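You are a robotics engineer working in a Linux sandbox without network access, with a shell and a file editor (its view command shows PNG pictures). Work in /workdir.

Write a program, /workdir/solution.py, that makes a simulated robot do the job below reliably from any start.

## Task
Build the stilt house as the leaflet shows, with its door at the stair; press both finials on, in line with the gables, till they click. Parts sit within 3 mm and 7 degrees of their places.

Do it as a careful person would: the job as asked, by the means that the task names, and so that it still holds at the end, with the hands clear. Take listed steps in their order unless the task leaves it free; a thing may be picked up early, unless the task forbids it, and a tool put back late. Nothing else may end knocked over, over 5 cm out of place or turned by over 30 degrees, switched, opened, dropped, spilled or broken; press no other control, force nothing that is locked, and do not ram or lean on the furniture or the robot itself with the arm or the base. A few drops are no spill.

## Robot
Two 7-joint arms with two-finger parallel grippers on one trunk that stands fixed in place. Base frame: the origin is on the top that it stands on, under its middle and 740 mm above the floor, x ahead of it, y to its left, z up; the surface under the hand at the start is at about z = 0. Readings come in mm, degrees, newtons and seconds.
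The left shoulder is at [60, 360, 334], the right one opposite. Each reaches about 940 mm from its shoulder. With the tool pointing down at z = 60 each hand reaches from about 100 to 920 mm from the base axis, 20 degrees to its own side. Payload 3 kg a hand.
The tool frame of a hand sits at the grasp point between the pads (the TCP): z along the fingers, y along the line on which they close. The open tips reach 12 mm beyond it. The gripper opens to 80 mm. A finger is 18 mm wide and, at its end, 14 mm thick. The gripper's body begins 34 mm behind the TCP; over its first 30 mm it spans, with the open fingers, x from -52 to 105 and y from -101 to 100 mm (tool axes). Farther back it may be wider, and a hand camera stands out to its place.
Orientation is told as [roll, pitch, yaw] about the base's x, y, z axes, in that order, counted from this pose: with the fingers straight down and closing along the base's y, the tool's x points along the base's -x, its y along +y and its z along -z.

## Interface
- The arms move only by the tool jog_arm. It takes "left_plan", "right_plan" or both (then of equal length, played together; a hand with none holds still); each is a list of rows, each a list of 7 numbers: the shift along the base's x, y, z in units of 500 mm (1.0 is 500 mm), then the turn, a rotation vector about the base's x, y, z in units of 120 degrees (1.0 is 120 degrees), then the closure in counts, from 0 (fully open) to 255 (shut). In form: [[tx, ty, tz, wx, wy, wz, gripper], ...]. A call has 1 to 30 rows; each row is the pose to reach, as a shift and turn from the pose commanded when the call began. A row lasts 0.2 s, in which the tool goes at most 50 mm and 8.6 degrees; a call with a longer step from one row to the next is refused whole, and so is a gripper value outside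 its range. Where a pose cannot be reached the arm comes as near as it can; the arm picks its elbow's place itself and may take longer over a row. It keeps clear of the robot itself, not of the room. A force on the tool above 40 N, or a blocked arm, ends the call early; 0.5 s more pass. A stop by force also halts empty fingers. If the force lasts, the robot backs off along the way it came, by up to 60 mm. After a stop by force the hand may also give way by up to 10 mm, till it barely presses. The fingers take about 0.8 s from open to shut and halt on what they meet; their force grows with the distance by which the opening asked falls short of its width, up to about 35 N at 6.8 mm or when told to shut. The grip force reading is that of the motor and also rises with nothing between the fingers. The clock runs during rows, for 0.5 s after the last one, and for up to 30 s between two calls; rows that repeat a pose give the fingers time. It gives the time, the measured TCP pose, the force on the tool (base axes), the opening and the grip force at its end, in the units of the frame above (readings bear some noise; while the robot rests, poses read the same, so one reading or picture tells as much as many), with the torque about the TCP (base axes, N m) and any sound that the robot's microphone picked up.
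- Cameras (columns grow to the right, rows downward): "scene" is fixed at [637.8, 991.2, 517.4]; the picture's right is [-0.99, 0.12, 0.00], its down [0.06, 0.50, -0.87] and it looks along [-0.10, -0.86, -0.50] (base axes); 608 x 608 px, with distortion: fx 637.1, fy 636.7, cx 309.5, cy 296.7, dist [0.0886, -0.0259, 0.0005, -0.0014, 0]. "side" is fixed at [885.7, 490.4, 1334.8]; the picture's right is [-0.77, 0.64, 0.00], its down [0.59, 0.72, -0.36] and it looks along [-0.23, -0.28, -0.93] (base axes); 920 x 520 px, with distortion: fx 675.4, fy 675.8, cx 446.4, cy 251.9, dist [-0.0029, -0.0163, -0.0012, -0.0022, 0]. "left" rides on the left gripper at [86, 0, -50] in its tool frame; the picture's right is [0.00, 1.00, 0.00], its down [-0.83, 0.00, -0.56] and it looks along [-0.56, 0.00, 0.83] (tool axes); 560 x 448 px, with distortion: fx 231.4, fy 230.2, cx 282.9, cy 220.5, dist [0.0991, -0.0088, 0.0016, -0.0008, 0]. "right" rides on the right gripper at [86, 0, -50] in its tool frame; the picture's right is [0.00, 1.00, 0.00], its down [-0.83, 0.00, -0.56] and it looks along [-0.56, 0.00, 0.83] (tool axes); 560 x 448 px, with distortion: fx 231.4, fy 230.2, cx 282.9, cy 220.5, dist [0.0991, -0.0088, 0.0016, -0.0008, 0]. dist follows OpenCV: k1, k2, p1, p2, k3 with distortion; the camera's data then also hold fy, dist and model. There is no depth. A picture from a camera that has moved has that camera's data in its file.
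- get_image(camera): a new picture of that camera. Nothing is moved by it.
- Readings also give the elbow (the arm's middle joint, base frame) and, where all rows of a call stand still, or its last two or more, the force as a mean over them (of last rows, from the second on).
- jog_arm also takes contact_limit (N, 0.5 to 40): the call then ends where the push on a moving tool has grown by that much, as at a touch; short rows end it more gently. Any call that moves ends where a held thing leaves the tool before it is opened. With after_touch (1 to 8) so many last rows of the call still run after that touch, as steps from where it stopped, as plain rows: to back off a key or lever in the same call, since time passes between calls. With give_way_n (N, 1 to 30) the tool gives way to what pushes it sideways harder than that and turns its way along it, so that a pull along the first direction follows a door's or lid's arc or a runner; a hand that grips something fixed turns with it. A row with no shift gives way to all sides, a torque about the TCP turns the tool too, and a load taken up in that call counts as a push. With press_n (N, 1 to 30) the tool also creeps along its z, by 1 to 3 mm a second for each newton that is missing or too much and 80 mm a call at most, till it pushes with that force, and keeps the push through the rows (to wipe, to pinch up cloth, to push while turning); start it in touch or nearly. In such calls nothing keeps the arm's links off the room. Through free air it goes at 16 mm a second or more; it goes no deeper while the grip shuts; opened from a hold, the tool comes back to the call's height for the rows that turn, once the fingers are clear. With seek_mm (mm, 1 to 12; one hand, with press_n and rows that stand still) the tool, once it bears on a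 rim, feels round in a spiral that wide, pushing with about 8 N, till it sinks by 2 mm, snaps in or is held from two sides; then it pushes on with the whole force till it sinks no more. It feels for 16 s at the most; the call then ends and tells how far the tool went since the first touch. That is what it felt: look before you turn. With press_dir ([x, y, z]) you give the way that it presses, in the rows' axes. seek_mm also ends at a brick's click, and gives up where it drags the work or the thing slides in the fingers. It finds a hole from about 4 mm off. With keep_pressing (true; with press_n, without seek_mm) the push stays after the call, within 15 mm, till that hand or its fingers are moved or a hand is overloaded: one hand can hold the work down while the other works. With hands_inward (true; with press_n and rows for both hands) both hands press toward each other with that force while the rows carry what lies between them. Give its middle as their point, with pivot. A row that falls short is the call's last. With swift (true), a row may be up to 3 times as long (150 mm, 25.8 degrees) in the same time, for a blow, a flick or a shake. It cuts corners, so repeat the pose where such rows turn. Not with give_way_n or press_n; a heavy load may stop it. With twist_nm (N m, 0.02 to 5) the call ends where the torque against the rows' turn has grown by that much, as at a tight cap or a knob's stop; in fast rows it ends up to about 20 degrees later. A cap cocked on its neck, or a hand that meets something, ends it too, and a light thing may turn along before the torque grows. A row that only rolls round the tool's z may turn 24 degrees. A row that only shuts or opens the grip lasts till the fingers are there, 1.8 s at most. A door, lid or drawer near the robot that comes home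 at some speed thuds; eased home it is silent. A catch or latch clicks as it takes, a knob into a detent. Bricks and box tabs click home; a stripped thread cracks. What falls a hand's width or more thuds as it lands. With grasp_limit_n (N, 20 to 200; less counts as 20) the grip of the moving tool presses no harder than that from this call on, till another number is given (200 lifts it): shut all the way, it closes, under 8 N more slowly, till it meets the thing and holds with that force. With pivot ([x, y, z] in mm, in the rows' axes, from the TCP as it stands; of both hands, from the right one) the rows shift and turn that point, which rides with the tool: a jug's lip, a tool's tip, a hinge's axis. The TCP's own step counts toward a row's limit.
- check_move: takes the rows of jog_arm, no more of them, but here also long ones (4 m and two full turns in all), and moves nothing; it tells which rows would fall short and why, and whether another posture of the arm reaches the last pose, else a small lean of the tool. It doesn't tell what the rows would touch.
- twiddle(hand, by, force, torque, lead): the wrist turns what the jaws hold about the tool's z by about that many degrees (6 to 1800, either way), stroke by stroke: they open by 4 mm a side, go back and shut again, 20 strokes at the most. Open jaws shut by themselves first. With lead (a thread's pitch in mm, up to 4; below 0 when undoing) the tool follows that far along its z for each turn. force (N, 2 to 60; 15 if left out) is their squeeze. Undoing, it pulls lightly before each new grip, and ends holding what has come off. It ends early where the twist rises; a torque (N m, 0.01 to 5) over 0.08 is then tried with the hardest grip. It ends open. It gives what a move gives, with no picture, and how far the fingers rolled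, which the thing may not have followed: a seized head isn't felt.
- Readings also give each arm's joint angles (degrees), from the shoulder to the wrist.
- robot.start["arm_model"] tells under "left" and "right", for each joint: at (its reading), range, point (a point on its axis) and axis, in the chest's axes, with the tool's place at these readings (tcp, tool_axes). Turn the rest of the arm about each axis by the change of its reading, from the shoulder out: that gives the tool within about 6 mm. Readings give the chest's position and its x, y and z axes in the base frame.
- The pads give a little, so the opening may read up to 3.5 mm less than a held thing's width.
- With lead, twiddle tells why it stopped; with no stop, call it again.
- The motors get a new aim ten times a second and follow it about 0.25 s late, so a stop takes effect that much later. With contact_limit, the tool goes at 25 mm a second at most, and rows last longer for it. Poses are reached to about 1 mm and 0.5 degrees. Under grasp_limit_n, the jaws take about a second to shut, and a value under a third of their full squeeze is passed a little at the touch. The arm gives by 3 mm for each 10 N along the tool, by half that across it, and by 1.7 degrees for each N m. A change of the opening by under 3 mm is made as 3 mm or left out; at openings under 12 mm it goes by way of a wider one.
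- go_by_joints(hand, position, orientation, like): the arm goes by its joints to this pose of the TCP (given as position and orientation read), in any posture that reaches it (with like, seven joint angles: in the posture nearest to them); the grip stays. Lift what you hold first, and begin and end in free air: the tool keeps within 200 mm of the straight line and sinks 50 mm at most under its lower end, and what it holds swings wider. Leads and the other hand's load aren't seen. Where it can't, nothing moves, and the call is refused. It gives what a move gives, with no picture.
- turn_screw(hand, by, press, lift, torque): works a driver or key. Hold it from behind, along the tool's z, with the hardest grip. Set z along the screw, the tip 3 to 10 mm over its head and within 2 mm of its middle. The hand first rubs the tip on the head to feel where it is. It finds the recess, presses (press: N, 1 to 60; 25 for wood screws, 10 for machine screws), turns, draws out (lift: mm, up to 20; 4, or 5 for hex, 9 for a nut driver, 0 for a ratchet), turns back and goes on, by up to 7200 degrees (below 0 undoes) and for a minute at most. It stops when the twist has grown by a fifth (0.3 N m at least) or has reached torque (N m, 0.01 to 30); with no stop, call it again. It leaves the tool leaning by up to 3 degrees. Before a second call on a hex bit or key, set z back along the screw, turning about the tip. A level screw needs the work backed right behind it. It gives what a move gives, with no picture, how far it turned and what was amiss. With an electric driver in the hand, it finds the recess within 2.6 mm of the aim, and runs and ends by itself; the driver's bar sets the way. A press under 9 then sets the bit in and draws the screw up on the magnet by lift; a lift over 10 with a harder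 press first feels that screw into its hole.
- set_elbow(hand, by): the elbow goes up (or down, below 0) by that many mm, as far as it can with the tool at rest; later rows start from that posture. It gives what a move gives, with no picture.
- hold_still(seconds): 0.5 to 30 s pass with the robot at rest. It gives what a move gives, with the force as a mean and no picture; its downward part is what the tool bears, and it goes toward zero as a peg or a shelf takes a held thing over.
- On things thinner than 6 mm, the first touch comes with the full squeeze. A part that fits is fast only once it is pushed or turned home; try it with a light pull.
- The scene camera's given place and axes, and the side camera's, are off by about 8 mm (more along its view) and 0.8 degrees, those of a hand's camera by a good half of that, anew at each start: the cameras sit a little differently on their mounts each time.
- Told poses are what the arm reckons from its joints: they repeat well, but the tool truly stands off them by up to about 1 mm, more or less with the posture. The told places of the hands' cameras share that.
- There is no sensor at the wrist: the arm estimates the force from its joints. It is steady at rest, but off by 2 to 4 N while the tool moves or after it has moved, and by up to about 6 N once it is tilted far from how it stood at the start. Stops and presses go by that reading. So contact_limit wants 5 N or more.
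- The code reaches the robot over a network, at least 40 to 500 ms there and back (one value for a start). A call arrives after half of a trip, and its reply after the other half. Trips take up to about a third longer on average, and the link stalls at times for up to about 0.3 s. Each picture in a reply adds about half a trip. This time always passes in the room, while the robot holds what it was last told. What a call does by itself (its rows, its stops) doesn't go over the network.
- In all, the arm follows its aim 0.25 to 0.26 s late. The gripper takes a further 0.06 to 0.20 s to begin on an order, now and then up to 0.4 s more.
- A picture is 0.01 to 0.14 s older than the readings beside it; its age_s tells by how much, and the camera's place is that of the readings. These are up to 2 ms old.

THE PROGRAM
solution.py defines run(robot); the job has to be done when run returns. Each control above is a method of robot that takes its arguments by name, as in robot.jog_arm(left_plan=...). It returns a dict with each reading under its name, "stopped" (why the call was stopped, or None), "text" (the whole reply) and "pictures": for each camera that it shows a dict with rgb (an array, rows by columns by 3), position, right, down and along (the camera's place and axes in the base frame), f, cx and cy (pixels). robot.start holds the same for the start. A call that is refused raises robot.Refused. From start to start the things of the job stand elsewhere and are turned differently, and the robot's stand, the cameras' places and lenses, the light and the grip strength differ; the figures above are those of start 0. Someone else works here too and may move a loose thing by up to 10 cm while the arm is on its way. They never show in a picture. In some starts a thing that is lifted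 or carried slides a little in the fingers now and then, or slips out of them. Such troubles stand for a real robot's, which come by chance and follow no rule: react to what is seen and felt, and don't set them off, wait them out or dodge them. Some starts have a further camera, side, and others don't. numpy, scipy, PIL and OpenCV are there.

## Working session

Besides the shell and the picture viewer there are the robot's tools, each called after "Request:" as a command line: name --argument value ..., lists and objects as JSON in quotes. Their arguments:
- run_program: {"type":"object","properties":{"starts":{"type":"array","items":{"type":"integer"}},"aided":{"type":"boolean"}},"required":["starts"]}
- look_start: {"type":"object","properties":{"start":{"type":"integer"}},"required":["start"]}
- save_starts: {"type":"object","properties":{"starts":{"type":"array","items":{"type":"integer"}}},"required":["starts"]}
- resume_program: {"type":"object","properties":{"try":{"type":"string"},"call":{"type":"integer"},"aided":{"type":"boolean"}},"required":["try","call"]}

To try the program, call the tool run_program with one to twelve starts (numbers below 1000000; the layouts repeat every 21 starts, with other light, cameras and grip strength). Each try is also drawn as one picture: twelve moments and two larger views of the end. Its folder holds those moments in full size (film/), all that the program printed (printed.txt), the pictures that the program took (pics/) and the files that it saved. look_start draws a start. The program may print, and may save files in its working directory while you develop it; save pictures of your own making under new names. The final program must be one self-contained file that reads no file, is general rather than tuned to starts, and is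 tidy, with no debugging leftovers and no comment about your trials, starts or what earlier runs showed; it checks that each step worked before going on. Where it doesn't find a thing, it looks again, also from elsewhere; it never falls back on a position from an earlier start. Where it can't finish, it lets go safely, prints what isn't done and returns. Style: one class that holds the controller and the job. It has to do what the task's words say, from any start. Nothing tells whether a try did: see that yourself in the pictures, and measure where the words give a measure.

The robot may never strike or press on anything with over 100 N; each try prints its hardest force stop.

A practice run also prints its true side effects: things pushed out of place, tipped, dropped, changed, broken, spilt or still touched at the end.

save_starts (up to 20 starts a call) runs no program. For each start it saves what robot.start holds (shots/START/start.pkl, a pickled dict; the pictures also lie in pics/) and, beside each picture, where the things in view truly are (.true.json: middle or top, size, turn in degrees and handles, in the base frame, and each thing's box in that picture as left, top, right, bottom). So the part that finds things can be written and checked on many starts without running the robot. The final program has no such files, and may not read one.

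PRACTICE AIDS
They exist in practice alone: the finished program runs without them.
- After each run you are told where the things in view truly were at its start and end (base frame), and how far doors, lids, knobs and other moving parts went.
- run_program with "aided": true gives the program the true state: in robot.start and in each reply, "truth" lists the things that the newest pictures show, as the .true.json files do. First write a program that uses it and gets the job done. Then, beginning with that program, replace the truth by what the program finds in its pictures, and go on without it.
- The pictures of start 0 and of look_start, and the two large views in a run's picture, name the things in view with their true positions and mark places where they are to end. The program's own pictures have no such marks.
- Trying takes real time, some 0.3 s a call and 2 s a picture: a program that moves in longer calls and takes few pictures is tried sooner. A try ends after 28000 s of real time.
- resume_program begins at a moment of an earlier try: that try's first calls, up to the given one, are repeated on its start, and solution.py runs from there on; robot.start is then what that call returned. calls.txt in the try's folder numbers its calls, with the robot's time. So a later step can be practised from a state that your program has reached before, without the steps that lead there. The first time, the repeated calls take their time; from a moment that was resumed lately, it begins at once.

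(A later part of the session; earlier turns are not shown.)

```bash
cd /workdir; cat src/p91_* src/p92_*; cat dev/harness.py
```

```text
    # ------------------------------------------------------------------ picking and placing

    def house(self):
        return [self.board] + [thing for thing in self.things if thing.seat]

    def lose(self, thing, reason):
        """Puts a thing down as missing, and ends the present attempt."""
        if self.holder(thing):
            self.holder(thing).load = None
        self.things = self.without(self.things, [thing])
        self.missing.append(thing)
        thing.seat = None
        raise RuntimeError(f"the {thing.kind} {reason}")

    def confirm(self, thing, views):
        """Measures a lying part anew."""
        turn = thing.kind != "jar"
        merit = self.search_about(thing, views, thing.pose, self.spread((2, 2, 0), (0, 0, 3 * turn)),
                                  self.on_level(2, 4 * turn))
        if merit < self.LEAST_MERIT:
            self.lose(thing, "is not where it was")

    def lift(self, arm, rise):
        """Takes a tool straight up, slowly at first."""
        start = arm.tool
        self.jog(arm, self.line(start, self.raised(start, 15), 5)
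                 + self.line(self.raised(start, 15), self.raised(start, rise), 20))

    def grip(self, thing, plan):
        """Comes down on a part and shuts the fingers on it."""
        arm, opening = plan.arm, plan.pick.low.opening
        tool = thing.pose @ inv(plan.grasp.pose)
        self.glide(arm, self.raised(tool, plan.pick.rise))
        if self.glide(arm, tool, 10, contact_limit=9):
            self.set_opening(arm, 0)
            if abs(arm.opening - plan.grasp.width) < 3:
                arm.load, arm.grasp, arm.width = thing, inv(arm.tool) @ thing.pose, plan.grasp.width
                return
            self.set_opening(arm, opening)
        self.lift(arm, plan.pick.rise)
        self.lose(thing, "is not felt where it was seen")

    def approach(self, plan):
        self.set_opening(plan.arm, plan.pick.low.opening)
        self.travel(plan.arm, plan.pick.top)

    def pick(self, thing, plan):
        self.approach(plan)
        self.confirm(thing, [self.look(plan.arm)])
        self.grip(thing, plan)
        self.lift(plan.arm, plan.pick.rise)

    def both_views(self, arm):
        """A view of each hand, and the house measured anew as the working hand sees it."""
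        views = [self.look(arm), self.look(self.other(arm))]
        views[0].play, views[1].play = 0.15, 1.0
        self.fit(views, [(self.house(), self.spread((1.5, 1.5, 0.4), (0.02, 0.02, 0.5)))], (5, 3, 2))
        return views

    def measure_load(self, arm, views, base=None):
        """Measures how a part sits in the fingers, and where the part that is to bear it is."""
        load, start = arm.load, arm.load.pose
        slack = self.spread((1.5, 0.5, 1.5), (0.7, 2, 0.7), arm.tool)
        slide = self.spread((4, 0.3, 5), (0.5, 7, 0.5), arm.tool)
        merit = self.search_about(load, views, arm.tool, slide, slack)
        if merit < self.LEAST_MERIT:
            load.pose = start
        groups = [([load], slack)]
        if base:
            groups.append(([base], self.spread((0.4, 0.4, 0.3), (0.1, 0.1, 0.3))))
        if base and base is not self.board:
            groups.append((self.without(self.house(), [base]), self.spread(0.2, 0.05)))
        self.fit(views, groups, (3, 2, 1.5, 1.5))
        arm.grasp = inv(arm.tool) @ load.pose

    def lower(self, arm, goal, entry):
        """Lowers a held part into its place. Tells how far above it the part has stopped."""
        tool = goal @ inv(arm.grasp)
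        self.glide(arm, self.raised(tool, entry + 2), 5)
        self.glide(arm, self.raised(tool, -0.8), 1.5, contact_limit=8)
        return arm.tool[2, 3] - tool[2, 3]

    def release(self, arm, access):
        arm.load = None
        self.set_opening(arm, access.low.opening)
        self.lift(arm, access.rise)

    def put_down(self, plan, pose):
        """Sets a held part down on the table."""
        arm, thing = plan.arm, plan.arm.load
        self.travel(arm, plan.place.top)
        self.measure_load(arm, [self.look(arm)])
        access = self.way_in(thing, pose)
        self.lower(arm, self.raised(pose, -2), 8)
        self.release(arm, access)
        thing.pose = pose

    def insert(self, arm, seat, twin):
        """Carries a held part over its seat and sets it in, feeling about if it does not go in."""
        thing = arm.load
        rounds = ([], [(0, 0)], [(0, 0), *self.oval(0, 0, 1.1, 6)], self.oval(0, 0, 2.2, 10))
        self.post_watcher(thing, self.way_in(thing, seat.base.pose @ seat.pose @ twin), seat.entry + 7)
        for offsets in rounds:
            self.measure_load(arm, self.both_views(arm), seat.base)
            goal = seat.base.pose @ seat.pose @ twin
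            access = self.way_in(thing, goal)
            for offset in offsets:
                if self.lower(arm, self.moved(goal, (*offset, 0)), seat.entry) < 0.35 * seat.entry:
                    self.release(arm, access)
                    return
            self.glide(arm, self.raised(goal @ inv(arm.grasp), seat.entry + 7), 15)
        self.lift(arm, 30)
        raise RuntimeError(f"the {thing.kind} does not go in")

    def way_in(self, thing, goal):
        """The stances for setting a held part down at a pose."""
        plan = self.plan_move(thing, [goal])
        if not plan:
            raise RuntimeError(f"the {thing.kind} has slid too far in the fingers")
        return plan.place

    def check_seat(self, arm, thing, pose):
        """Looks whether a part that was let go sits at its pose."""
        anchor = self.board.pose
        views = self.both_views(arm)
        thing.pose = pose = self.board.pose @ inv(anchor) @ pose
        turn = 0 if thing.kind == "jar" else 3
        self.fit(views, [([thing], self.spread(1.5, (2, 2, turn)))], (4, 3, 2, 1.5, 1.5))
        shift, turn = self.difference(pose, thing.pose)
        return self.merit(thing, views) > self.LEAST_MERIT and norm(shift) < 2.3 and norm(turn) < 5

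    def press_on(self, finial, seat):
        """Takes a finial that stands loose on its peg by its cross, turns it and presses it home."""
        cross = self.pose((0, 0, 25.5), (0, 0, 90)) @ self.TOOL_DOWN
        grasps = [Record(pose=inv(twin @ cross), width=4, cost=0) for twin in finial.shape.twins]
        home = seat.base.pose @ seat.pose
        twin = min(finial.shape.twins, key=lambda each: abs(self.twist(finial.pose, home @ each)))
        plan = self.plan_move(finial, [home @ twin], grasps)
        if not plan:
            raise RuntimeError("no hand can turn the finial")
        arm = plan.arm
        self.approach(plan)
        self.post_watcher(finial, plan.pick, 0)
        self.check_seat(arm, finial, finial.pose)
        self.grip(finial, plan)
        turn = self.twist(finial.pose, seat.base.pose @ seat.pose @ twin)
        self.glide(arm, self.moved(arm.tool, turn=(0, 0, turn)))
        self.clicked = False
        for force in (8, 12, 16, 20, 25, 30):
            self.jog(arm, [arm.tool] * 8, press_n=force)
            if self.clicked:
                break
        self.release(arm, plan.place)
        self.check_seat(arm, finial, seat.base.pose @ seat.pose)

    # ------------------------------------------------------------------ the job

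    def seats(self):
        """The leaflet's steps: each part, what bears it, its place there, and how deep it goes in."""
        steps = [("stilt", "board", (x, y, 6), 0, 12) for y in (44, 2) for x in (-44, 44)]
        steps += [("floor", "board", (0, 23, 66), 0, 11),
                  ("window wall", "floor", (0, 35.5, 8), 0, 8),
                  ("door wall", "floor", (0, -35.5, 8), 0, 8),
                  ("gable", "floor", (-59.5, 0, 8), 90, 8), ("gable", "floor", (59.5, 0, 8), 90, 8),
                  ("jar", "board", (47, -62, 13), 0, 5), ("stair", "board", (0, -53.5, 13), 0, 5),
                  ("roof", "floor", (0, 0, 40.3), 0, 12),
                  ("finial", "roof", (-57, 0, 82), 0, 8), ("finial", "roof", (57, 0, 82), 0, 8)]
        return [Record(kind=kind, base=self.of_kind(base)[0], entry=entry,
                       pose=self.pose(place, (0, 0, yaw))) for kind, base, place, yaw, entry in steps]

    def of_kind(self, kind):
        return [thing for thing in self.things if thing.kind == kind]

    def twins(self, seat):
        """The ways in which a part may go into its seat; a finial first goes on loose, turned anyhow."""
        if seat.kind == "finial":
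            return [self.pose((0, 0, 2.5), (0, 0, yaw)) for yaw in range(0, 360, 20)]
        return self.shapes[seat.kind].twins

    def goals(self, seat):
        return [seat.base.pose @ seat.pose @ twin for twin in self.twins(seat)]

    def lay_aside(self, thing, plan):
        if not self.holder(thing):
            self.pick(thing, plan)
        self.put_down(plan, plan.pose)

    def make_way(self, thing, goals):
        """Lays a part elsewhere, or one that hinders it, so that it can be brought to a goal."""
        known = {}

        def handy(known=None):
            return self.plan_move(thing, goals, dearest=self.FAIR_COST, known=known)

        if plan := self.plan_aside(thing, lambda: handy(known)):
            return self.lay_aside(thing, plan)
        if self.holder(thing):
            return None
        places = np.array([self.middle(thing), goals[0][:3, 3]])
        loose = [each for each in self.without(self.things, [thing, *self.house()])
                 if each.kind in ("floor", "jar", "stair", "roof", "finial")]
        for other in sorted(loose, key=lambda each: cdist([self.middle(each)], places).min()
                            - each.shape.radius)[:2]:
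            with self.supposing(other, self.pose((0, 0, -1000))):
                known = {}
                helps = handy(known) or self.plan_aside(thing, lambda: handy(known))
            if helps and (plan := self.plan_aside(other)):
                return self.lay_aside(other, plan)
        return None

    def choose(self, seat):
        """A part for a seat and a plan for it, after making way for it if need be."""
        for dearest in (self.FAIR_COST, self.FAIR_COST, self.FAIR_COST, np.inf):
            things = [thing for thing in self.of_kind(seat.kind) if not thing.seat]
            things = [thing for thing in things if self.holder(thing)] or things
            things.sort(key=lambda thing: -thing.pose[0, 3])
            for thing in things:
                if plan := self.plan_move(thing, self.goals(seat), dearest=dearest):
                    return thing, plan
            self.make_way(things[0], self.goals(seat))
        raise RuntimeError(f"no grip is found for the {seat.kind}")

    def fill(self, seat):
        thing, plan = self.choose(seat)
        twin = self.twins(seat)[plan.index]
        if not self.holder(thing):
            self.post_watcher(thing, plan.place, seat.entry + 7, plan.pick)
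            self.pick(thing, plan)
        self.travel(plan.arm, plan.place.top)
        self.insert(plan.arm, seat, twin)
        self.check_seat(plan.arm, thing, seat.base.pose @ seat.pose @ twin)
        thing.seat = seat
        if seat.kind == "finial":
            self.press_on(thing, seat)

    def build(self):
        self.take_stock()
        for seat in self.seats():
            self.fill(seat)
        for arm in self.arms.values():
            self.park(arm)


def run(robot):
    StiltHouseBuilder(robot).build()


# ================= dev harness =================
import pickle, time, os, sys, traceback
np.set_printoptions(precision=1, suppress=True, linewidth=200)
class Rec:
    def __init__(s, robot): s.r = robot; s.start = robot.start; s.n = 0; s.f = open('replay.pkl', 'wb'); s.last = None; s.dump('start', {}, robot.start); s.Refused = robot.Refused; s.clock = 0
    def dump(s, name, kw, rep):
        rep = dict(rep); rep['pictures'] = {k: dict(p, rgb=cv2.imencode('.png', p['rgb'])[1]) for k, p in (rep.get('pictures') or {}).items()}
        pickle.dump((name, kw, rep), s.f); s.f.flush()
    def __getattr__(s, name):
        def call(**kw):
            rep = getattr(s.r, name)(**kw); s.n += 1; s.dump(name, kw, rep); s.last = rep; s.clock = rep.get('clock', s.clock)
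            if name != 'get_image':
                extra = [l for l in rep['text'].split('\n') if 'sound' in l or 'heard' in l or 'out of reach' in l]
                if rep.get('stopped') or extra: print(f'   [{s.n}] {name} stopped={str(rep.get("stopped"))[:150]}', *[e[:150] for e in extra])
            return rep
        return call
B = StiltHouseBuilder
def wrap(name, after=None, before=None):
    if not hasattr(B, name): return
    f = getattr(B, name)
    def g(s, *a, **k):
        c = before(s, *a, **k) if before else None
        r = f(s, *a, **k)
        if after: after(s, r, c, *a, **k)
        return r
    setattr(B, name, g)
def dd(s, a, b): return '%s %s' % s.difference(a, b)
def _merit(s, r, c, *a, **k): s.m = r
wrap('merit', _merit)
exec(open('/workdir/dev/logs.py').read())
def plain(t): return dict(vars(t), shape=None, seat=getattr(t.seat, 'number', t.seat))
def index(s, t): return ([i for i, x in enumerate(s.things) if x is t] + [t and plain(t)])[0]
def state(s, full=False):
    arms = {h: dict(vars(a), view=None, load=index(s, a.load), sightings=a.sightings[:10] if full else []) for h, a in s.arms.items()}
    return dict(things=[plain(t) for t in s.things], arms=arms, start={k: v for k, v in s.start0.items() if k != 'pictures'} if full else None)
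def checkpoint(s, tag): pickle.dump(state(s, True), open(f'cp_{tag}.pkl', 'wb'))
def snapshot(s, tag, views, subjects):
    if not isinstance(s.robot, Rec): return
    st = state(s); st['views'] = [dict(vars(v), arm=v.arm.name, image=None, maps=None, tints=None, relief=None) for v in views]; st['subjects'] = [index(s, t) for t in subjects]; st['call'] = s.robot.n
    pickle.dump(('snap', tag, st), s.robot.f)
def _look(s, r, c, *a): r.call = s.robot.n
wrap('look', _look)
def caller():
    f = sys._getframe()
    while f.f_code.co_name in ('caller', '<lambda>', 'g', '<genexpr>', '<listcomp>'): f = f.f_back
    return f.f_code.co_name
wrap('merit', lambda s, r, c, t, views: caller() != 'find' and snapshot(s, caller(), views, [t]))
wrap('fit', before=lambda s, views, groups, *a, **k: caller() != 'find' and snapshot(s, 'pre ' + caller(), views, groups[0][0] if groups else []))
def restore(robot, path):
    st = pickle.load(open(path, 'rb')); live = robot.start; robot.start = st['start']; s = B(robot); s.start0 = st['start']
    for h, a in s.arms.items(): vars(a).update(st['arms'][h])
    s.things = [Record(**dict(t, shape=s.shapes[t['kind']])) for t in st['things']]; s.board = s.of_kind('board')[0]
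    for a in s.arms.values(): a.load = s.things[a.load] if isinstance(a.load, int) else None
    s.note_readings(robot.hold_still(seconds=0.5))
    for a in s.arms.values(): s.look(a)
    return s
_seats = B.seats
def seats(s):
    L = _seats(s)
    for k, x in enumerate(L): x.number = k
    for t in s.things:
        if isinstance(t.seat, int): t.seat = L[t.seat]
    return [x for x in L if not any(t.seat is x for t in s.things)][:globals().get('LIMIT', 99)]
B.seats = seats
def run(robot):
    robot = Rec(robot) if 'replaying' not in vars(type(robot)) else robot; t0 = time.time()
    if globals().get('RESUME'):
        s = restore(robot, RESUME); s.take_stock = lambda: None
    else:
        s = B(robot); s.start0 = robot.start
    globals()['S'] = s
    try: (globals().get('MAIN') or B.build)(s)
    except Exception: print(traceback.format_exc()[-700:])
    checkpoint(s, robot.n)
    print(f'END clock {robot.clock:.0f} cpu {time.process_time():.0f} real {time.time() - t0:.0f} calls {robot.n}')
```

```bash
cd /workdir; cat dev/logs.py; cat dev/rp.py; cat dev/sn.py; cat dev/fake.py; cat dev/ff.sh; cat dev/ed.py; ls runs; ls dev
```

```text
def _fill(s, seat, *a, **k): checkpoint(s, f'{s.robot.n}'); print(f'== {seat.kind} {seat.number} @call {s.robot.n} t={s.robot.clock:.0f}')
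wrap('fill', before=_fill)
wrap('find', lambda s, r, c, kind, *a, **k: print(f'{kind[:6]} {r[1]:.2f}', r[0] and s.middle(r[0]).round().astype(int), end='; '))
wrap('take_stock', lambda s, r, c: print('\neyes', *[dd(s, np.eye(4), a.eye) for a in s.arms.values()]))
wrap('search_about', lambda s, r, *a, **k: setattr(s, 'm', r))
wrap('approach', before=lambda s, r: print(' plan', f'{r.arm.name} c{r.grasp.cost:.0f} lean {s.lean(r.pick.low.tool,(0,0,-1)):.0f}/{s.lean(r.place.low.tool,(0,0,-1)):.0f} open {r.pick.low.opening:.0f}/{r.place.low.opening:.0f}'))
wrap('confirm', lambda s, r, c, t, *a: print(f' [{s.robot.n}] confirm m{s.m:.2f}', dd(s, c, t.pose)), lambda s, t, *a: t.pose)
wrap('grip', lambda s, r, c, t, p: print(f' gripped w{p.arm.opening:.1f}'))
def _load(s, r, c, arm, views, base=None):
    m = s.m; s.merit(arm.load, views); print(f' [{s.robot.n}] load m{m:.2f}/{s.m:.2f}', dd(s, c[0], arm.grasp), 'base', base and dd(s, c[1], base.pose), 'vis', [int(s.visible_edges(v, arm.load, s.things)[3].sum()) for v in views])
wrap('measure_load', _load, lambda s, arm, views, base=None: (arm.grasp, base and base.pose))
wrap('lower', lambda s, r, c, arm, goal, *a: print(f' lower {r:.1f} F', arm.force, 'off', s.difference(goal, arm.tool @ arm.grasp)[0]))
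wrap('put_down', lambda s, r, c, arm, pose: print(' put down', pose[:3, 3]))
wrap('check_seat', lambda s, r, c, arm, t, pose: print(f' [{s.robot.n}] seat {r} m{s.m:.2f}', dd(s, s.board.pose @ inv(c) @ pose, t.pose)), lambda s, *a: s.board.pose)
wrap('jog', lambda s, r, c, arm, poses, **k: 'press_n' in k and print(f' press {k} F', arm.force, (arm.tool - c)[:3, 3], arm.opening, s.clicked), lambda s, arm, *a, **k: arm.tool)
"""offline access to recorded tries"""
from off import *
def records(run):
    run=glob.glob(f'/workdir/runs/{run}*')[0] if not run.startswith('/') else run
    f=open(run+'/replay.pkl','rb'); R=[]; SN=[]
    while True:
        try: r=pickle.load(f)
        except Exception: break
        (SN if r[0]=='snap' else R).append(r)
    return run,R,SN
def decode(rep):
    rep=dict(rep); rep['pictures']={k:dict(p,rgb=cv2.imdecode(p['rgb'],1)) for k,p in rep['pictures'].items()}; return rep
def from_state(st,start):
    b=B(NS(start=start))
    b.things=[NS(**dict(t,shape=b.shapes[t['kind']])) for t in st['things']]; b.board=([t for t in b.things if t.kind=='board']+[None])[0]
    for h,a in b.arms.items():
        vars(a).update(st['arms'][h])
        if isinstance(a.load,int): a.load=b.things[a.load]
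    return b
def views_between(b,R,lo,hi):
    V={}
    for n in range(lo,hi+1):
        name,kw,rep=R[n]
        if name=='get_image': V[n]=b.make_view(b.arms[kw['camera']],decode(rep)['pictures'][kw['camera']])
        elif 'left_position' in rep: b.note_readings(rep)
    return V
def snap(R,sn):
    """sn: a snap record -> builder, views, subject things"""
    _,tag,st=sn; b=from_state(st,st.get('start') or START(R)); V=[]
    for d in st['views']:
        pic=decode(R[d['call']][2])['pictures'][d['arm']]
        V.append(NS(**dict(d,arm=b.arms[d['arm']],maps=None,image=cv2.GaussianBlur(pic['rgb'].astype(np.float32),(0,0),0.5))))
    return b,V,[b.things[i] if isinstance(i,int) else NS(**dict(i,shape=b.shapes[i['kind']])) for i in st['subjects']]
def START(R):
    return R[0][2] if 'arm_model' in R[0][2] else pickle.load(open('/workdir/shots/0/start.pkl','rb'))
"""sn.py run call [call..]: draws the snapshots at these calls"""
from rp import *
def show(run,calls,out='/workdir/v/a.png',size=300,pad=25,cols=6,pre=False,raw=True):
    run,R,SN=records(run); ims=[]; L=[]
    for sn in SN:
        if sn[2]['call'] in calls and (pre or not sn[1].startswith('pre')):
            b,V,T=snap(R,sn)
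            for v in V:
                for d in ((0,1) if raw else (1,)): ims.append(draw(b,v,T,crop=T,size=size,pad=pad,dots=d)); L.append(f'{sn[2]["call"]} {sn[1][:9]}')
    mosaic(ims,out,cols=cols,labels=L)
if __name__=='__main__': show(sys.argv[1],[int(a) for a in sys.argv[2:]],cols=4)
"""kinematic stand-in: plans the whole job on a saved layout without pictures"""
import sys; sys.path.insert(0,'/workdir/dev'); sys.path.insert(0,'/tmp')
from off import *
from scipy.spatial import ConvexHull
from scipy.spatial.transform import Rotation
import json,traceback
def layout(s):
    th={}
    for f in sum([glob.glob(f'/workdir/shots/{k}/pics/*.true.json') for k in (s+21,s)],[]):
        for t in json.load(open(f))['things']:
            key=[k for k in th if k[0]==t['name'] and norm(np.subtract(k[1],t['centre']))<10]
            th[key[0] if key else (t['name'],tuple(t['centre']))]=t
    b=B(NS(start=pickle.load(open(f'/workdir/shots/{s}/start.pkl','rb')))); b.things=[true_thing(b,t) for t in th.values()]
    for h,a in b.arms.items(): b.make_view(a,b.robot.start['pictures'][h])
    b.table=ConvexHull([b.middle(t)[:2] for t in b.things if t.kind!='leaflet']).equations
    for t in list(b.things):
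        if t.kind=='stilt': b.things.append(b.make_thing('stilt rack',t.pose))
        elif t.kind in('gable','door wall','window wall'): b.things.append(b.make_thing('wall rack',t.pose))
    if not any(t.kind=='leaflet' for t in b.things): b.things.append(b.make_thing('leaflet',b.pose((225,50,0),(0,0,0))))
    b.board=b.of_kind('board')[0]
    return b
def faked(b,log):
    b.rowcount=0
    def jog(arm,poses,**k):
        b.rowcount+=len(poses)+3
        st=b.follow(arm,poses)
        if st is None: log.append(f'!reach {arm.name}'); return False
        if poses: arm.tool,arm.joints=poses[-1],st[-1].joints
        arm.opening=80*(1-arm.closure/255) if arm.closure<255 else b.width
        if arm.load: arm.load.pose=arm.tool@arm.grasp
        g=b.gap_between(arm,b.other(arm))
        if g<5: log.append(f'!arms {g:.0f}')
        if 'press_n' in k: b.clicked=True
        return True
    b.jog=jog
    def cp(arm,j): arm.joints=j; b.rowcount+=13; b.resets+=1; return True
    b.change_posture=cp; b.resets=0
    park=b.park; b.parks=0
    def pk(arm): b.parks+=1; park(arm)
    b.park=pk
    def look(arm): arm.view=b.changed(b.imagined_view(arm,b.other(arm)),tool=arm.tool); return arm.view
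    b.look=look; b.fit=lambda *a,**k:None; b.merit=lambda *a,**k:0.9; b.search_about=lambda *a,**k:0.9; b.take_stock=lambda:None
    grip=b.grip
    def g(t,p):
        b.width=p.grasp.width; grip(t,p); a,c=p.pick.low,p.place.low
        log.append(f"{t.kind[:4]} {p.arm.name[0]} {b.lean(a.tool,(0,0,-1)):.0f}/{b.lean(c.tool,(0,0,-1)):.0f} c{p.cost:.0f}"+''.join(f' g{x:.0f}' for x in [min(b.hand_gap(e.tool,e.opening,b.standing(t)) for e in(a,c))] if x<8))
    b.grip=g
    lower=b.lower
    def l(arm,goal,entry):
        if len(b.free_spots(arm.load))>=0: log[-1]+=' v%d/%d'%tuple(b.visible_edges(a.view,arm.load,b.things)[3].sum() for a in(arm,b.other(arm)))
        return lower(arm,goal,entry)
    b.lower=l
    pd=b.put_down
    def p(plan,pose): pd(plan,pose); log[-1]+=f' ASIDE'
    b.put_down=p
if __name__=='__main__':
    for s in map(int,sys.argv[1:]):
        b=layout(s); log=[]; faked(b,log); t0=time.time()
        try: b.build()
        except Exception as e: log.append('FAIL '+(str(e) if isinstance(e,RuntimeError) else traceback.format_exc()))
        print(s,f'{time.time()-t0:.0f}s {b.rowcount*.2:.0f}s r{b.resets} p{b.parks}','; '.join(l for l in log if not (l[:6] in('stil r','gabl r','floo l','roof l','wind r','door r') and ' g' not in l and '/0 ' not in l[-6:]+' ' and 'ASIDE' not in l)),flush=True)
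#!/bin/bash
cd /workdir/dev; export OMP_NUM_THREADS=1 OPENBLAS_NUM_THREADS=1
echo ${@:-$(seq 0 20)} | tr ' ' '\n' | timeout 560 xargs -P2 -n1 python fake.py 2>&1 | sort -n
def sub(f,a,b):
    import glob
    f=glob.glob(f'/workdir/src/{f}*')[0] if '/' not in f else f
    s=open(f).read(); assert s.count(a)==1,(f,a,s.count(a)); open(f,'w').write(s.replace(a,b))
def method(f,name,new):
    """replaces a whole method (or deletes it)"""
    import glob,re
    f=glob.glob(f'/workdir/src/{f}*')[0]; s=open(f).read()
    m=re.search(r'(    @staticmethod\n)?    def '+name+r'\(.*?(?=\n    (def |@|# ---)|\n\ndef |\Z)',s,re.S); assert m,name
    new=new.strip('\n'); open(f,'w').write(s[:m.start()]+(new+'\n'+s[m.end():] if new else s[m.end()+1:]))
002_start1
004_start0
005_start0
006_start0
007_start0
007_start11
007_start19
008_start44
008_start47
008_start48
008_start52
008_start55
008_start56
008_start57
008_start60
009_start0
010_start0
011_start0
012_start0
013_start0
014_start0
015_start0
base.py
build.sh
dbg.py
ed.py
eye005L.pkl
eye006.pkl
eyes.pkl
fake.py
ff.sh
geo.py
harness.py
logs.py
meas.py
mos.py
off.py
rp.py
sn.py
survey_dev.py
```

View /workdir/start0/pics/000_scene.png

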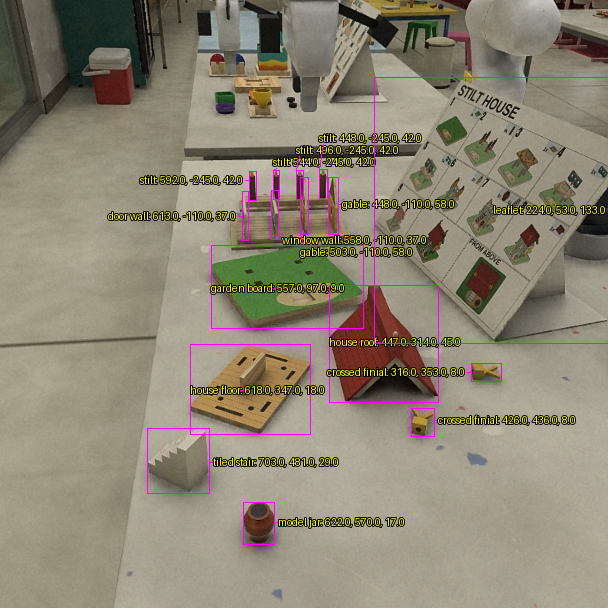

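```bash
cd /workdir; cat >> dev/logs.py <<'E'
wrap('jog', lambda s, r, c, arm, poses, **k: 'press_n' in k and print('  TEXT', [l[:200] for l in s.robot.last['text'].split('\n') if not l.startswith(('left_', 'right_', 'chest', 'clock'))]))
E
dev/build.sh dev ""
```

```text
(no output)
```

Request:
run_program --starts '[0,1,2,4]'

```text
start 0: the program ran to its end; ended at 109 s after 43 calls; force stops 0; side effects: none; picture: runs/016_start0/film.png
truly, at the start (base frame, mm): garden board middle [557.0, 97.0, 9.0], turned -162.0 degrees; stilt middle [592.0, -245.0, 42.0], turned 90.0 degrees; stilt middle [544.0, -245.0, 42.0], turned 90.0 degrees; stilt middle [496.0, -245.0, 42.0], turned 90.0 degrees; stilt middle [448.0, -245.0, 42.0], turned 90.0 degrees; house floor middle [618.0, 347.0, 18.0], turned 59.0 degrees; window wall middle [558.0, -110.0, 37.0], turned 90.0 degrees; door wall middle [613.0, -110.0, 37.0], turned 90.0 degrees; gable middle [503.0, -110.0, 58.0], turned 90.0 degrees; gable middle [448.0, -110.0, 58.0], turned 90.0 degrees; tiled stair middle [703.0, 481.0, 29.0], turned 53.0 degrees; model jar middle [622.0, 570.0, 17.0], turned -62.0 degrees; house roof middle [447.0, 314.0, 45.0], turned 90.0 degrees; crossed finial middle [426.0, 436.0, 8.0], turned -115.0 degrees; crossed finial middle [316.0, 353.0, 8.0], turned 172.0 degrees; leaflet middle [224.0, 53.0, 133.0], turned 102.0 degrees
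truly, at the end (base frame, mm): garden board middle [557.0, 97.0, 9.0], turned -162.0 degrees; stilt middle [626.0, -243.0, 17.0], turned 94.0 degrees; stilt middle [544.0, -245.0, 42.0], turned 90.0 degrees; stilt middle [496.0, -245.0, 42.0], turned 90.0 degrees; stilt middle [448.0, -245.0, 42.0], turned 90.0 degrees; house floor middle [618.0, 347.0, 18.0], turned 59.0 degrees; window wall middle [558.0, -110.0, 37.0], turned 90.0 degrees; door wall middle [613.0, -110.0, 37.0], turned 90.0 degrees; gable middle [503.0, -110.0, 58.0], turned 90.0 degrees; gable middle [448.0, -110.0, 58.0], turned 90.0 degrees; tiled stair middle [703.0, 481.0, 29.0], turned 53.0 degrees; model jar middle [622.0, 570.0, 17.0], turned -62.0 degrees; house roof middle [447.0, 314.0, 45.0], turned 90.0 degrees; crossed finial middle [426.0, 436.0, 8.0], turned -115.0 degrees; crossed finial middle [316.0, 353.0, 8.0], turned 172.0 degrees
board 0.41 [555  95   9]; leafle 0.39 [227  51 132]; roof 0.87 [447 314  44]; floor 0.86 [618 347  17]; window 0.47 [ 559 -110   37]; door w 0.40 [ 614 -110   37]; gable 0.65 [ 504 -111   58]; gable 0.61 [ 449 -111   58]; stilt 0.46 [ 545 -245   42]; stilt 0.47 [ 497 -246   42]; stilt 0.41 [ 593 -245   42]; stilt 0.38 [ 448 -245   42]; jar 0.69 [622 570  16]; finial 0.72 [426 435   8]; finial 0.65 [316 352   8]; stair 0.78 [703 481  28]; 
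eyes [1.3 1.  5.4] [-0.3  0.1 -0.5] [ 1.5 -0.6  0.3] [-0.2 -0.1  0.5]
== stilt 0 @call 34 t=84
 plan right c0 lean 0/0 open 32/28
 [39] confirm m0.84 [-0.1  0.2  0.2] [ 0.  -0.  -0.2]
 gripped w11.8
   [43] jog_arm stopped=stopped in row 6 (right hand): the held thing left the tool; the commanded pose is now the measured one
rt, 15), self.raised(start, rise), 20))
             ^^^^^^^^^^^^^^^^^^^^^^^^^^^^^^^^^^^^^^^^^^^^^^^^^^^^^^^^^^^^^^^^^^
  File "solution.py", line 1708, in g
    r = f(s, *a, **k)
  File "solution.py", line 1708, in g
    r = f(s, *a, **k)
  File "solution.py", line 509, in jog
    if not self.note_move(arm, self.robot.jog_arm(**plan, **options)):
           ~~~~~~~~~~~~~~^^^^^^^^^^^^^^^^^^^^^^^^^^^^^^^^^^^^^^^^^^^^
  File "solution.py", line 502, in note_move
    self.lose(arm.load, "has left the fingers")
    ~~~~~~~~~^^^^^^^^^^^^^^^^^^^^^^^^^^^^^^^^^^
  File "solution.py", line 1451, in lose
    raise RuntimeError(f"the {thing.kind} {reason}")
RuntimeError: the stilt has left the fingers

END clock 109 cpu 21 real 112 calls 43

start 1: the program ran to its end; ended at 682 s after 421 calls; force stops 0; side effects: none; picture: runs/016_start1/film.png
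truly, at the start (base frame, mm): garden board middle [519.0, 75.0, 9.0], turned -91.0 degrees; stilt middle [592.0, -245.0, 42.0], turned 90.0 degrees; stilt middle [544.0, -245.0, 42.0], turned 90.0 degrees; stilt middle [496.0, -245.0, 42.0], turned 90.0 degrees; stilt middle [448.0, -245.0, 42.0], turned 90.0 degrees; house floor middle [644.0, 275.0, 18.0], turned -1.0 degrees; window wall middle [558.0, -110.0, 37.0], turned 90.0 degrees; door wall middle [613.0, -110.0, 37.0], turned 90.0 degrees; gable middle [503.0, -110.0, 58.0], turned 90.0 degrees; gable middle [448.0, -110.0, 58.0], turned 90.0 degrees; tiled stair middle [446.0, 569.0, 29.0], turned 52.0 degrees; model jar middle [324.0, 386.0, 17.0], turned -50.0 degrees; house roof middle [464.0, 355.0, 45.0], turned 79.0 degrees; crossed finial middle [638.0, 508.0, 8.0], turned 103.0 degrees; crossed finial middle [324.0, 461.0, 8.0], turned -37.0 degrees
truly, at the end (base frame, mm): garden board middle [519.0, 75.0, 9.0], turned -91.0 degrees; stilt middle [564.0, 118.0, 42.0], turned -91.0 degrees; stilt middle [563.0, 30.0, 41.0], turned -91.0 degrees; stilt middle [521.0, 119.0, 42.0], turned -91.0 degrees; stilt middle [521.0, 31.0, 42.0], turned 89.0 degrees; house floor middle [542.0, 75.0, 84.0], turned -90.0 degrees; window wall middle [578.0, 75.0, 95.0], turned 90.0 degrees; door wall middle [507.0, 75.0, 95.0], turned 90.0 degrees; gable middle [542.0, 134.0, 116.0], turned 180.0 degrees; gable middle [542.0, 15.0, 116.0], turned 0.0 degrees; tiled stair middle [465.0, 76.0, 42.0], turned -91.0 degrees; model jar middle [457.0, 29.0, 30.0], turned -10.0 degrees; house roof middle [542.0, 74.0, 151.0], turned -90.0 degrees; crossed finial middle [542.0, 131.0, 205.0], turned 91.0 degrees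; crossed finial middle [542.0, 17.0, 205.0], turned -91.0 degrees
 -0.2 -0.8] 3.6 False
  TEXT ["left joints allow a turn about the tool's z of: [230.0, -90.0]"]
 press {'press_n': 12} F [ 0.6  1.  12.4] [ 0.3 -0.5 -0.2] 3.6 False
  TEXT ["left joints allow a turn about the tool's z of: [230.0, -90.0]"]
 press {'press_n': 16} F [ 0.6  1.  16.1] [ 0.1  0.5 -0.2] 3.6 False
  TEXT ["left joints allow a turn about the tool's z of: [230.0, -90.0]"]
   [364] jog_arm stopped=None heard: snap
 press {'press_n': 20} F [-1.2  0.7 19.9] [ 0.4 -0.2 -1.1] 3.6 False
  TEXT ["left joints allow a turn about the tool's z of: [230.0, -90.0]", 'heard: snap']
 press {'press_n': 25} F [-1.8  1.7 24.7] [ 0.3 -0.9 -1.2] 3.9 False
  TEXT ["left joints allow a turn about the tool's z of: [240.0, -90.0]"]
 press {'press_n': 30} F [-1.7  2.6 29.6] [ 0.6  0.  -0.4] 3.9 False
  TEXT ["left joints allow a turn about the tool's z of: [240.0, -90.0]"]
 [370] seat True m0.59 [ 0.2 -1.4  0.2] [-0.   0.2 -0. ]
== finial 13 @call 370 t=585
 plan left c13 lean 40/50 open 36/32
 [376] confirm m0.82 [0.4 0.4 0.2] [-0.  -0.  -0.2]
 gripped w15.4
 [384] load m0.62/0.62 [-0.8  0.1  0.8] [ 0.  -0.3 -0.4] base [ 0.  -0.5 -0.1] [ 0.1 -0.1 -0.2] vis [161, 77]
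 [387] load m0.68/0.60 [ 0.2 -0.  -0.2] [0.1 0.2 0.1] base [-0.1 -0.6  0.1] [ 0.  -0.1 -0.2] vis [162, 79]
 lower -1.1 F [-2.5  0.   0.3] off [ 0.4  0.1 -1.1]
 [393] seat True m0.43 [ 0.5 -0.  -0.3] [ 0.2 -1.9  1.8]
 plan left c0 lean 2/0 open 24/20
 [403] seat True m0.56 [-0.3 -0.  -0.4] [-0.2  1.5 -1.2]
 gripped w3.6
 press {'press_n': 8} F [-0.7  0.4  8.1] [ 0.4 -0.9 -0.7] 3.6 False
  TEXT ["left joints allow a turn about the tool's z of: [280.0, -80.0]"]
 press {'press_n': 12} F [-0.8  0.3 11.7] [-0.1 -0.2 -0.4] 3.6 False
  TEXT ["left joints allow a turn about the tool's z of: [280.0, -80.0]"]
   [410] jog_arm stopped=None heard: snap
 press {'press_n': 16} F [-1.7  0.1 14.9] [ 0.7 -0.4 -1.1] 3.6 False
  TEXT ["left joints allow a turn about the tool's z of: [280.0, -90.0]", 'heard: snap']
 press {'press_n': 20} F [-2.8 -1.1 18.9] [ 0.1 -0.8 -0.2] 3.6 False
  TEXT ["left joints allow a turn about the tool's z of: [280.0, -90.0]"]
 press {'press_n': 25} F [-2.5 -1.  24.9] [-0.1 -0.3 -0.1] 3.6 False
  TEXT ["left joints allow a turn about the tool's z of: [280.0, -90.0]"]
 press {'press_n': 30} F [-3.4  0.7 29.9] [ 0.9 -0.4 -2.1] 3.6 False
  TEXT ["left joints allow a turn about the tool's z of: [280.0, -90.0]"]
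 [417] seat True m0.63 [ 0.8  0.9 -0.1] [-0.3  0.4 -0.9]
END clock 682 cpu 80 real 936 calls 421

start 2: the program ran to its end; ended at 23 s after 18 calls; force stops 0; side effects: none; picture: runs/016_start2/film.png
truly, at the start (base frame, mm): garden board middle [596.0, 83.0, 9.0], turned -177.0 degrees; stilt middle [592.0, -245.0, 42.0], turned 90.0 degrees; stilt middle [544.0, -245.0, 42.0], turned 90.0 degrees; stilt middle [496.0, -245.0, 42.0], turned 90.0 degrees; stilt middle [448.0, -245.0, 42.0], turned 90.0 degrees; house floor middle [454.0, 576.0, 18.0], turned -166.0 degrees; window wall middle [558.0, -110.0, 37.0], turned 90.0 degrees; door wall middle [613.0, -110.0, 37.0], turned 90.0 degrees; gable middle [503.0, -110.0, 58.0], turned 90.0 degrees; gable middle [448.0, -110.0, 58.0], turned 90.0 degrees; tiled stair middle [681.0, 505.0, 29.0], turned -171.0 degrees; model jar middle [328.0, 324.0, 17.0], turned -153.0 degrees; house roof middle [488.0, 315.0, 45.0], turned -12.0 degrees; crossed finial middle [683.0, 262.0, 8.0], turned 32.0 degrees; crossed finial middle [659.0, 414.0, 8.0], turned -72.0 degrees
truly, at the end (base frame, mm): garden board middle [596.0, 83.0, 9.0], turned -177.0 degrees; stilt middle [592.0, -245.0, 42.0], turned 90.0 degrees; stilt middle [544.0, -245.0, 42.0], turned 90.0 degrees; stilt middle [496.0, -245.0, 42.0], turned 90.0 degrees; stilt middle [448.0, -245.0, 42.0], turned 90.0 degrees; house floor middle [454.0, 576.0, 18.0], turned -166.0 degrees; window wall middle [558.0, -110.0, 37.0], turned 90.0 degrees; door wall middle [613.0, -110.0, 37.0], turned 90.0 degrees; gable middle [503.0, -110.0, 58.0], turned 90.0 degrees; gable middle [448.0, -110.0, 58.0], turned 90.0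 degrees; tiled stair middle [681.0, 505.0, 29.0], turned -171.0 degrees; model jar middle [328.0, 324.0, 17.0], turned -153.0 degrees; house roof middle [488.0, 315.0, 45.0], turned -12.0 degrees; crossed finial middle [683.0, 262.0, 8.0], turned 32.0 degrees; crossed finial middle [659.0, 414.0, 8.0], turned -72.0 degrees; leaflet middle [213.0, 33.0, 133.0], turned 94.0 degrees
board 0.25 [597  87   9]; leafle 0.33 [216  37 132]; roof 0.30 [492 311  45]; floor 0.34 [452 567  17]; window 0.51 [ 558 -111   37]; door w 0.33 [ 611 -111   37]; gable 0.67 [ 503 -110   58]; gable 0.59 [ 448 -109   58]; stilt 0.46 [ 542 -245   41]; stilt 0.39 [ 590 -246   42]; stilt 0.40 [ 494 -244   41]; stilt 0.43 [ 446 -243   41]; jar 0.19 [326 318  16]; Traceback (most recent call last):
  File "solution.py", line 1757, in run
    try: (globals().get('MAIN') or B.build)(s)
         ~~~~~~~~~~~~~~~~~~~~~~~~~~~~~~~~~~^^^
  File "solution.py", line 1675, in build
    self.take_stock()
    ~~~~~~~~~~~~~~~^^
  File "solution.py", line 1708, in g
    r = f(s, *a, **k)
  File "solution.py", line 1427, in take_stock
    self.discover(kind, sides["left"])
    ~~~~~~~~~~~~~^^^^^^^^^^^^^^^^^^^^^
  File "solution.py", line 1392, in discover
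    raise RuntimeError(f"no {kind} is seen")
RuntimeError: no jar is seen

END clock 23 cpu 14 real 39 calls 18

start 4: the program ran to its end; ended at 595 s after 375 calls; force stops 0; side effects: none; picture: runs/016_start4/film.png
truly, at the start (base frame, mm): garden board middle [577.0, 110.0, 9.0], turned -11.0 degrees; stilt middle [592.0, -245.0, 42.0], turned 90.0 degrees; stilt middle [544.0, -245.0, 42.0], turned 90.0 degrees; stilt middle [496.0, -245.0, 42.0], turned 90.0 degrees; stilt middle [448.0, -245.0, 42.0], turned 90.0 degrees; house floor middle [611.0, 331.0, 18.0], turned 85.0 degrees; window wall middle [558.0, -110.0, 37.0], turned 90.0 degrees; door wall middle [613.0, -110.0, 37.0], turned 90.0 degrees; gable middle [503.0, -110.0, 58.0], turned 90.0 degrees; gable middle [448.0, -110.0, 58.0], turned 90.0 degrees; tiled stair middle [572.0, 469.0, 29.0], turned -18.0 degrees; model jar middle [709.0, 332.0, 17.0], turned -131.0 degrees; house roof middle [410.0, 343.0, 45.0], turned 175.0 degrees; crossed finial middle [701.0, 388.0, 8.0], turned 153.0 degrees; crossed finial middle [513.0, 588.0, 8.0], turned -95.0 degrees; leaflet middle [216.0, 4.0, 133.0], turned 105.0 degrees
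truly, at the end (base frame, mm): garden board middle [578.0, 110.0, 9.0], turned -11.0 degrees; stilt middle [543.0, 161.0, 42.0], turned 79.0 degrees; stilt middle [630.0, 144.0, 42.0], turned -101.0 degrees; stilt middle [535.0, 120.0, 42.0], turned 169.0 degrees; stilt middle [621.0, 103.0, 42.0], turned 169.0 degrees; house floor middle [583.0, 132.0, 84.0], turned -11.0 degrees; window wall middle [590.0, 167.0, 95.0], turned 169.0 degrees; door wall middle [576.0, 97.0, 95.0], turned 169.0 degrees; gable middle [525.0, 143.0, 116.0], turned -101.0 degrees; gable middle [641.0, 120.0, 116.0], turned -101.0 degrees; tiled stair middle [568.0, 58.0, 42.0], turned -11.0 degrees; model jar middle [612.0, 39.0, 30.0], turned -139.0 degrees; house roof middle [585.0, 131.0, 151.0], turned 169.0 degrees; crossed finial middle [529.0, 142.0, 205.0], turned 169.0 degrees; crossed finial middle [554.0, 553.0, 8.0], turned -94.0 degrees; leaflet middle [216.0, 4.0, 133.0], turned 105.0 degrees
  0.1] [-0.   0.  -0.2] vis [365, 304]
 lower -0.3 F [-1.7  2.   0.6] off [-0.2  0.1 -0.3]
 [327] seat True m0.78 [ 0.1  0.2 -0.5] [-0.1  0.1 -0. ]
== finial 12 @call 327 t=512
 plan left c10 lean 20/70 open 36/32
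 [331] confirm m0.86 [ 0.4 -0.2 -0. ] [-0. -0.  0.]
 gripped w15.4
 [342] load m0.71/0.68 [ 0.7  0.3 -0.1] [-0.1 -0.1  0.1] base [-0.3  0.1  0.1] [ 0.  -0.1  0. ] vis [189, 90]
 [345] load m0.74/0.69 [ 0.  -0.  -0.2] [ 0.1 -0.1 -0.1] base [-0.3  0.   0.1] [ 0.  -0.1 -0. ] vis [189, 81]
 lower -0.7 F [-2.4  0.1  1.7] off [ 0.6 -0.7 -0.7]
 [351] seat True m0.57 [ 0.3 -0.4 -1.1] [-0.1  0.2 -0.4]
 plan left c0 lean 0/0 open 24/20
 [358] seat True m0.70 [ 0.1 -0.2 -0.4] [ 0.3 -0.2  0.1]
 gripped w3.8
 press {'press_n': 8} F [-1.8  0.7  7.7] [ 1.4 -0.1 -0.3] 3.8 False
  TEXT ["left joints allow a turn about the tool's z of: [130.0, -190.0]"]
 press {'press_n': 12} F [-0.9  1.2 10.9] [ 0.3 -0.4 -0.3] 3.8 False
  TEXT ["left joints allow a turn about the tool's z of: [130.0, -190.0]"]
 press {'press_n': 16} F [-2.5  1.3 16.3] [ 0.3 -0.1 -0.2] 3.8 False
  TEXT ["left joints allow a turn about the tool's z of: [130.0, -190.0]"]
   [366] jog_arm stopped=None heard: snap
 press {'press_n': 20} F [-3.6  2.5 19.7] [ 0.4 -0.1 -1. ] 3.8 False
  TEXT ["left joints allow a turn about the tool's z of: [130.0, -190.0]", 'heard: snap']
 press {'press_n': 25} F [-2.1  3.1 24. ] [ 0.6 -0.5 -0.5] 3.8 False
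  TEXT ["left joints allow a turn about the tool's z of: [130.0, -190.0]"]
 press {'press_n': 30} F [-2.1  3.2 31. ] [ 0.1 -0.5 -0.3] 3.8 False
  TEXT ["left joints allow a turn about the tool's z of: [130.0, -200.0]"]
 [372] seat False m0.25 [-0.4  0.   0. ] [ 0.  -0.9  0.3]
== finial 13 @call 372 t=588
 plan left c13 lean 40/50 open 36/32
ile "solution.py", line 1677, in build
    self.fill(seat)
    ~~~~~~~~~^^^^^^
  File "solution.py", line 1708, in g
    r = f(s, *a, **k)
  File "solution.py", line 1666, in fill
    self.pick(thing, plan)
    ~~~~~~~~~^^^^^^^^^^^^^
  File "solution.py", line 1487, in pick
    self.confirm(thing, [self.look(plan.arm)])
    ~~~~~~~~~~~~^^^^^^^^^^^^^^^^^^^^^^^^^^^^^^
  File "solution.py", line 1708, in g
    r = f(s, *a, **k)
  File "solution.py", line 1459, in confirm
    self.lose(thing, "is not where it was")
    ~~~~~~~~~^^^^^^^^^^^^^^^^^^^^^^^^^^^^^^
  File "solution.py", line 1451, in lose
    raise RuntimeError(f"the {thing.kind} {reason}")
RuntimeError: the finial is not where it was

END clock 595 cpu 71 real 816 calls 375
```

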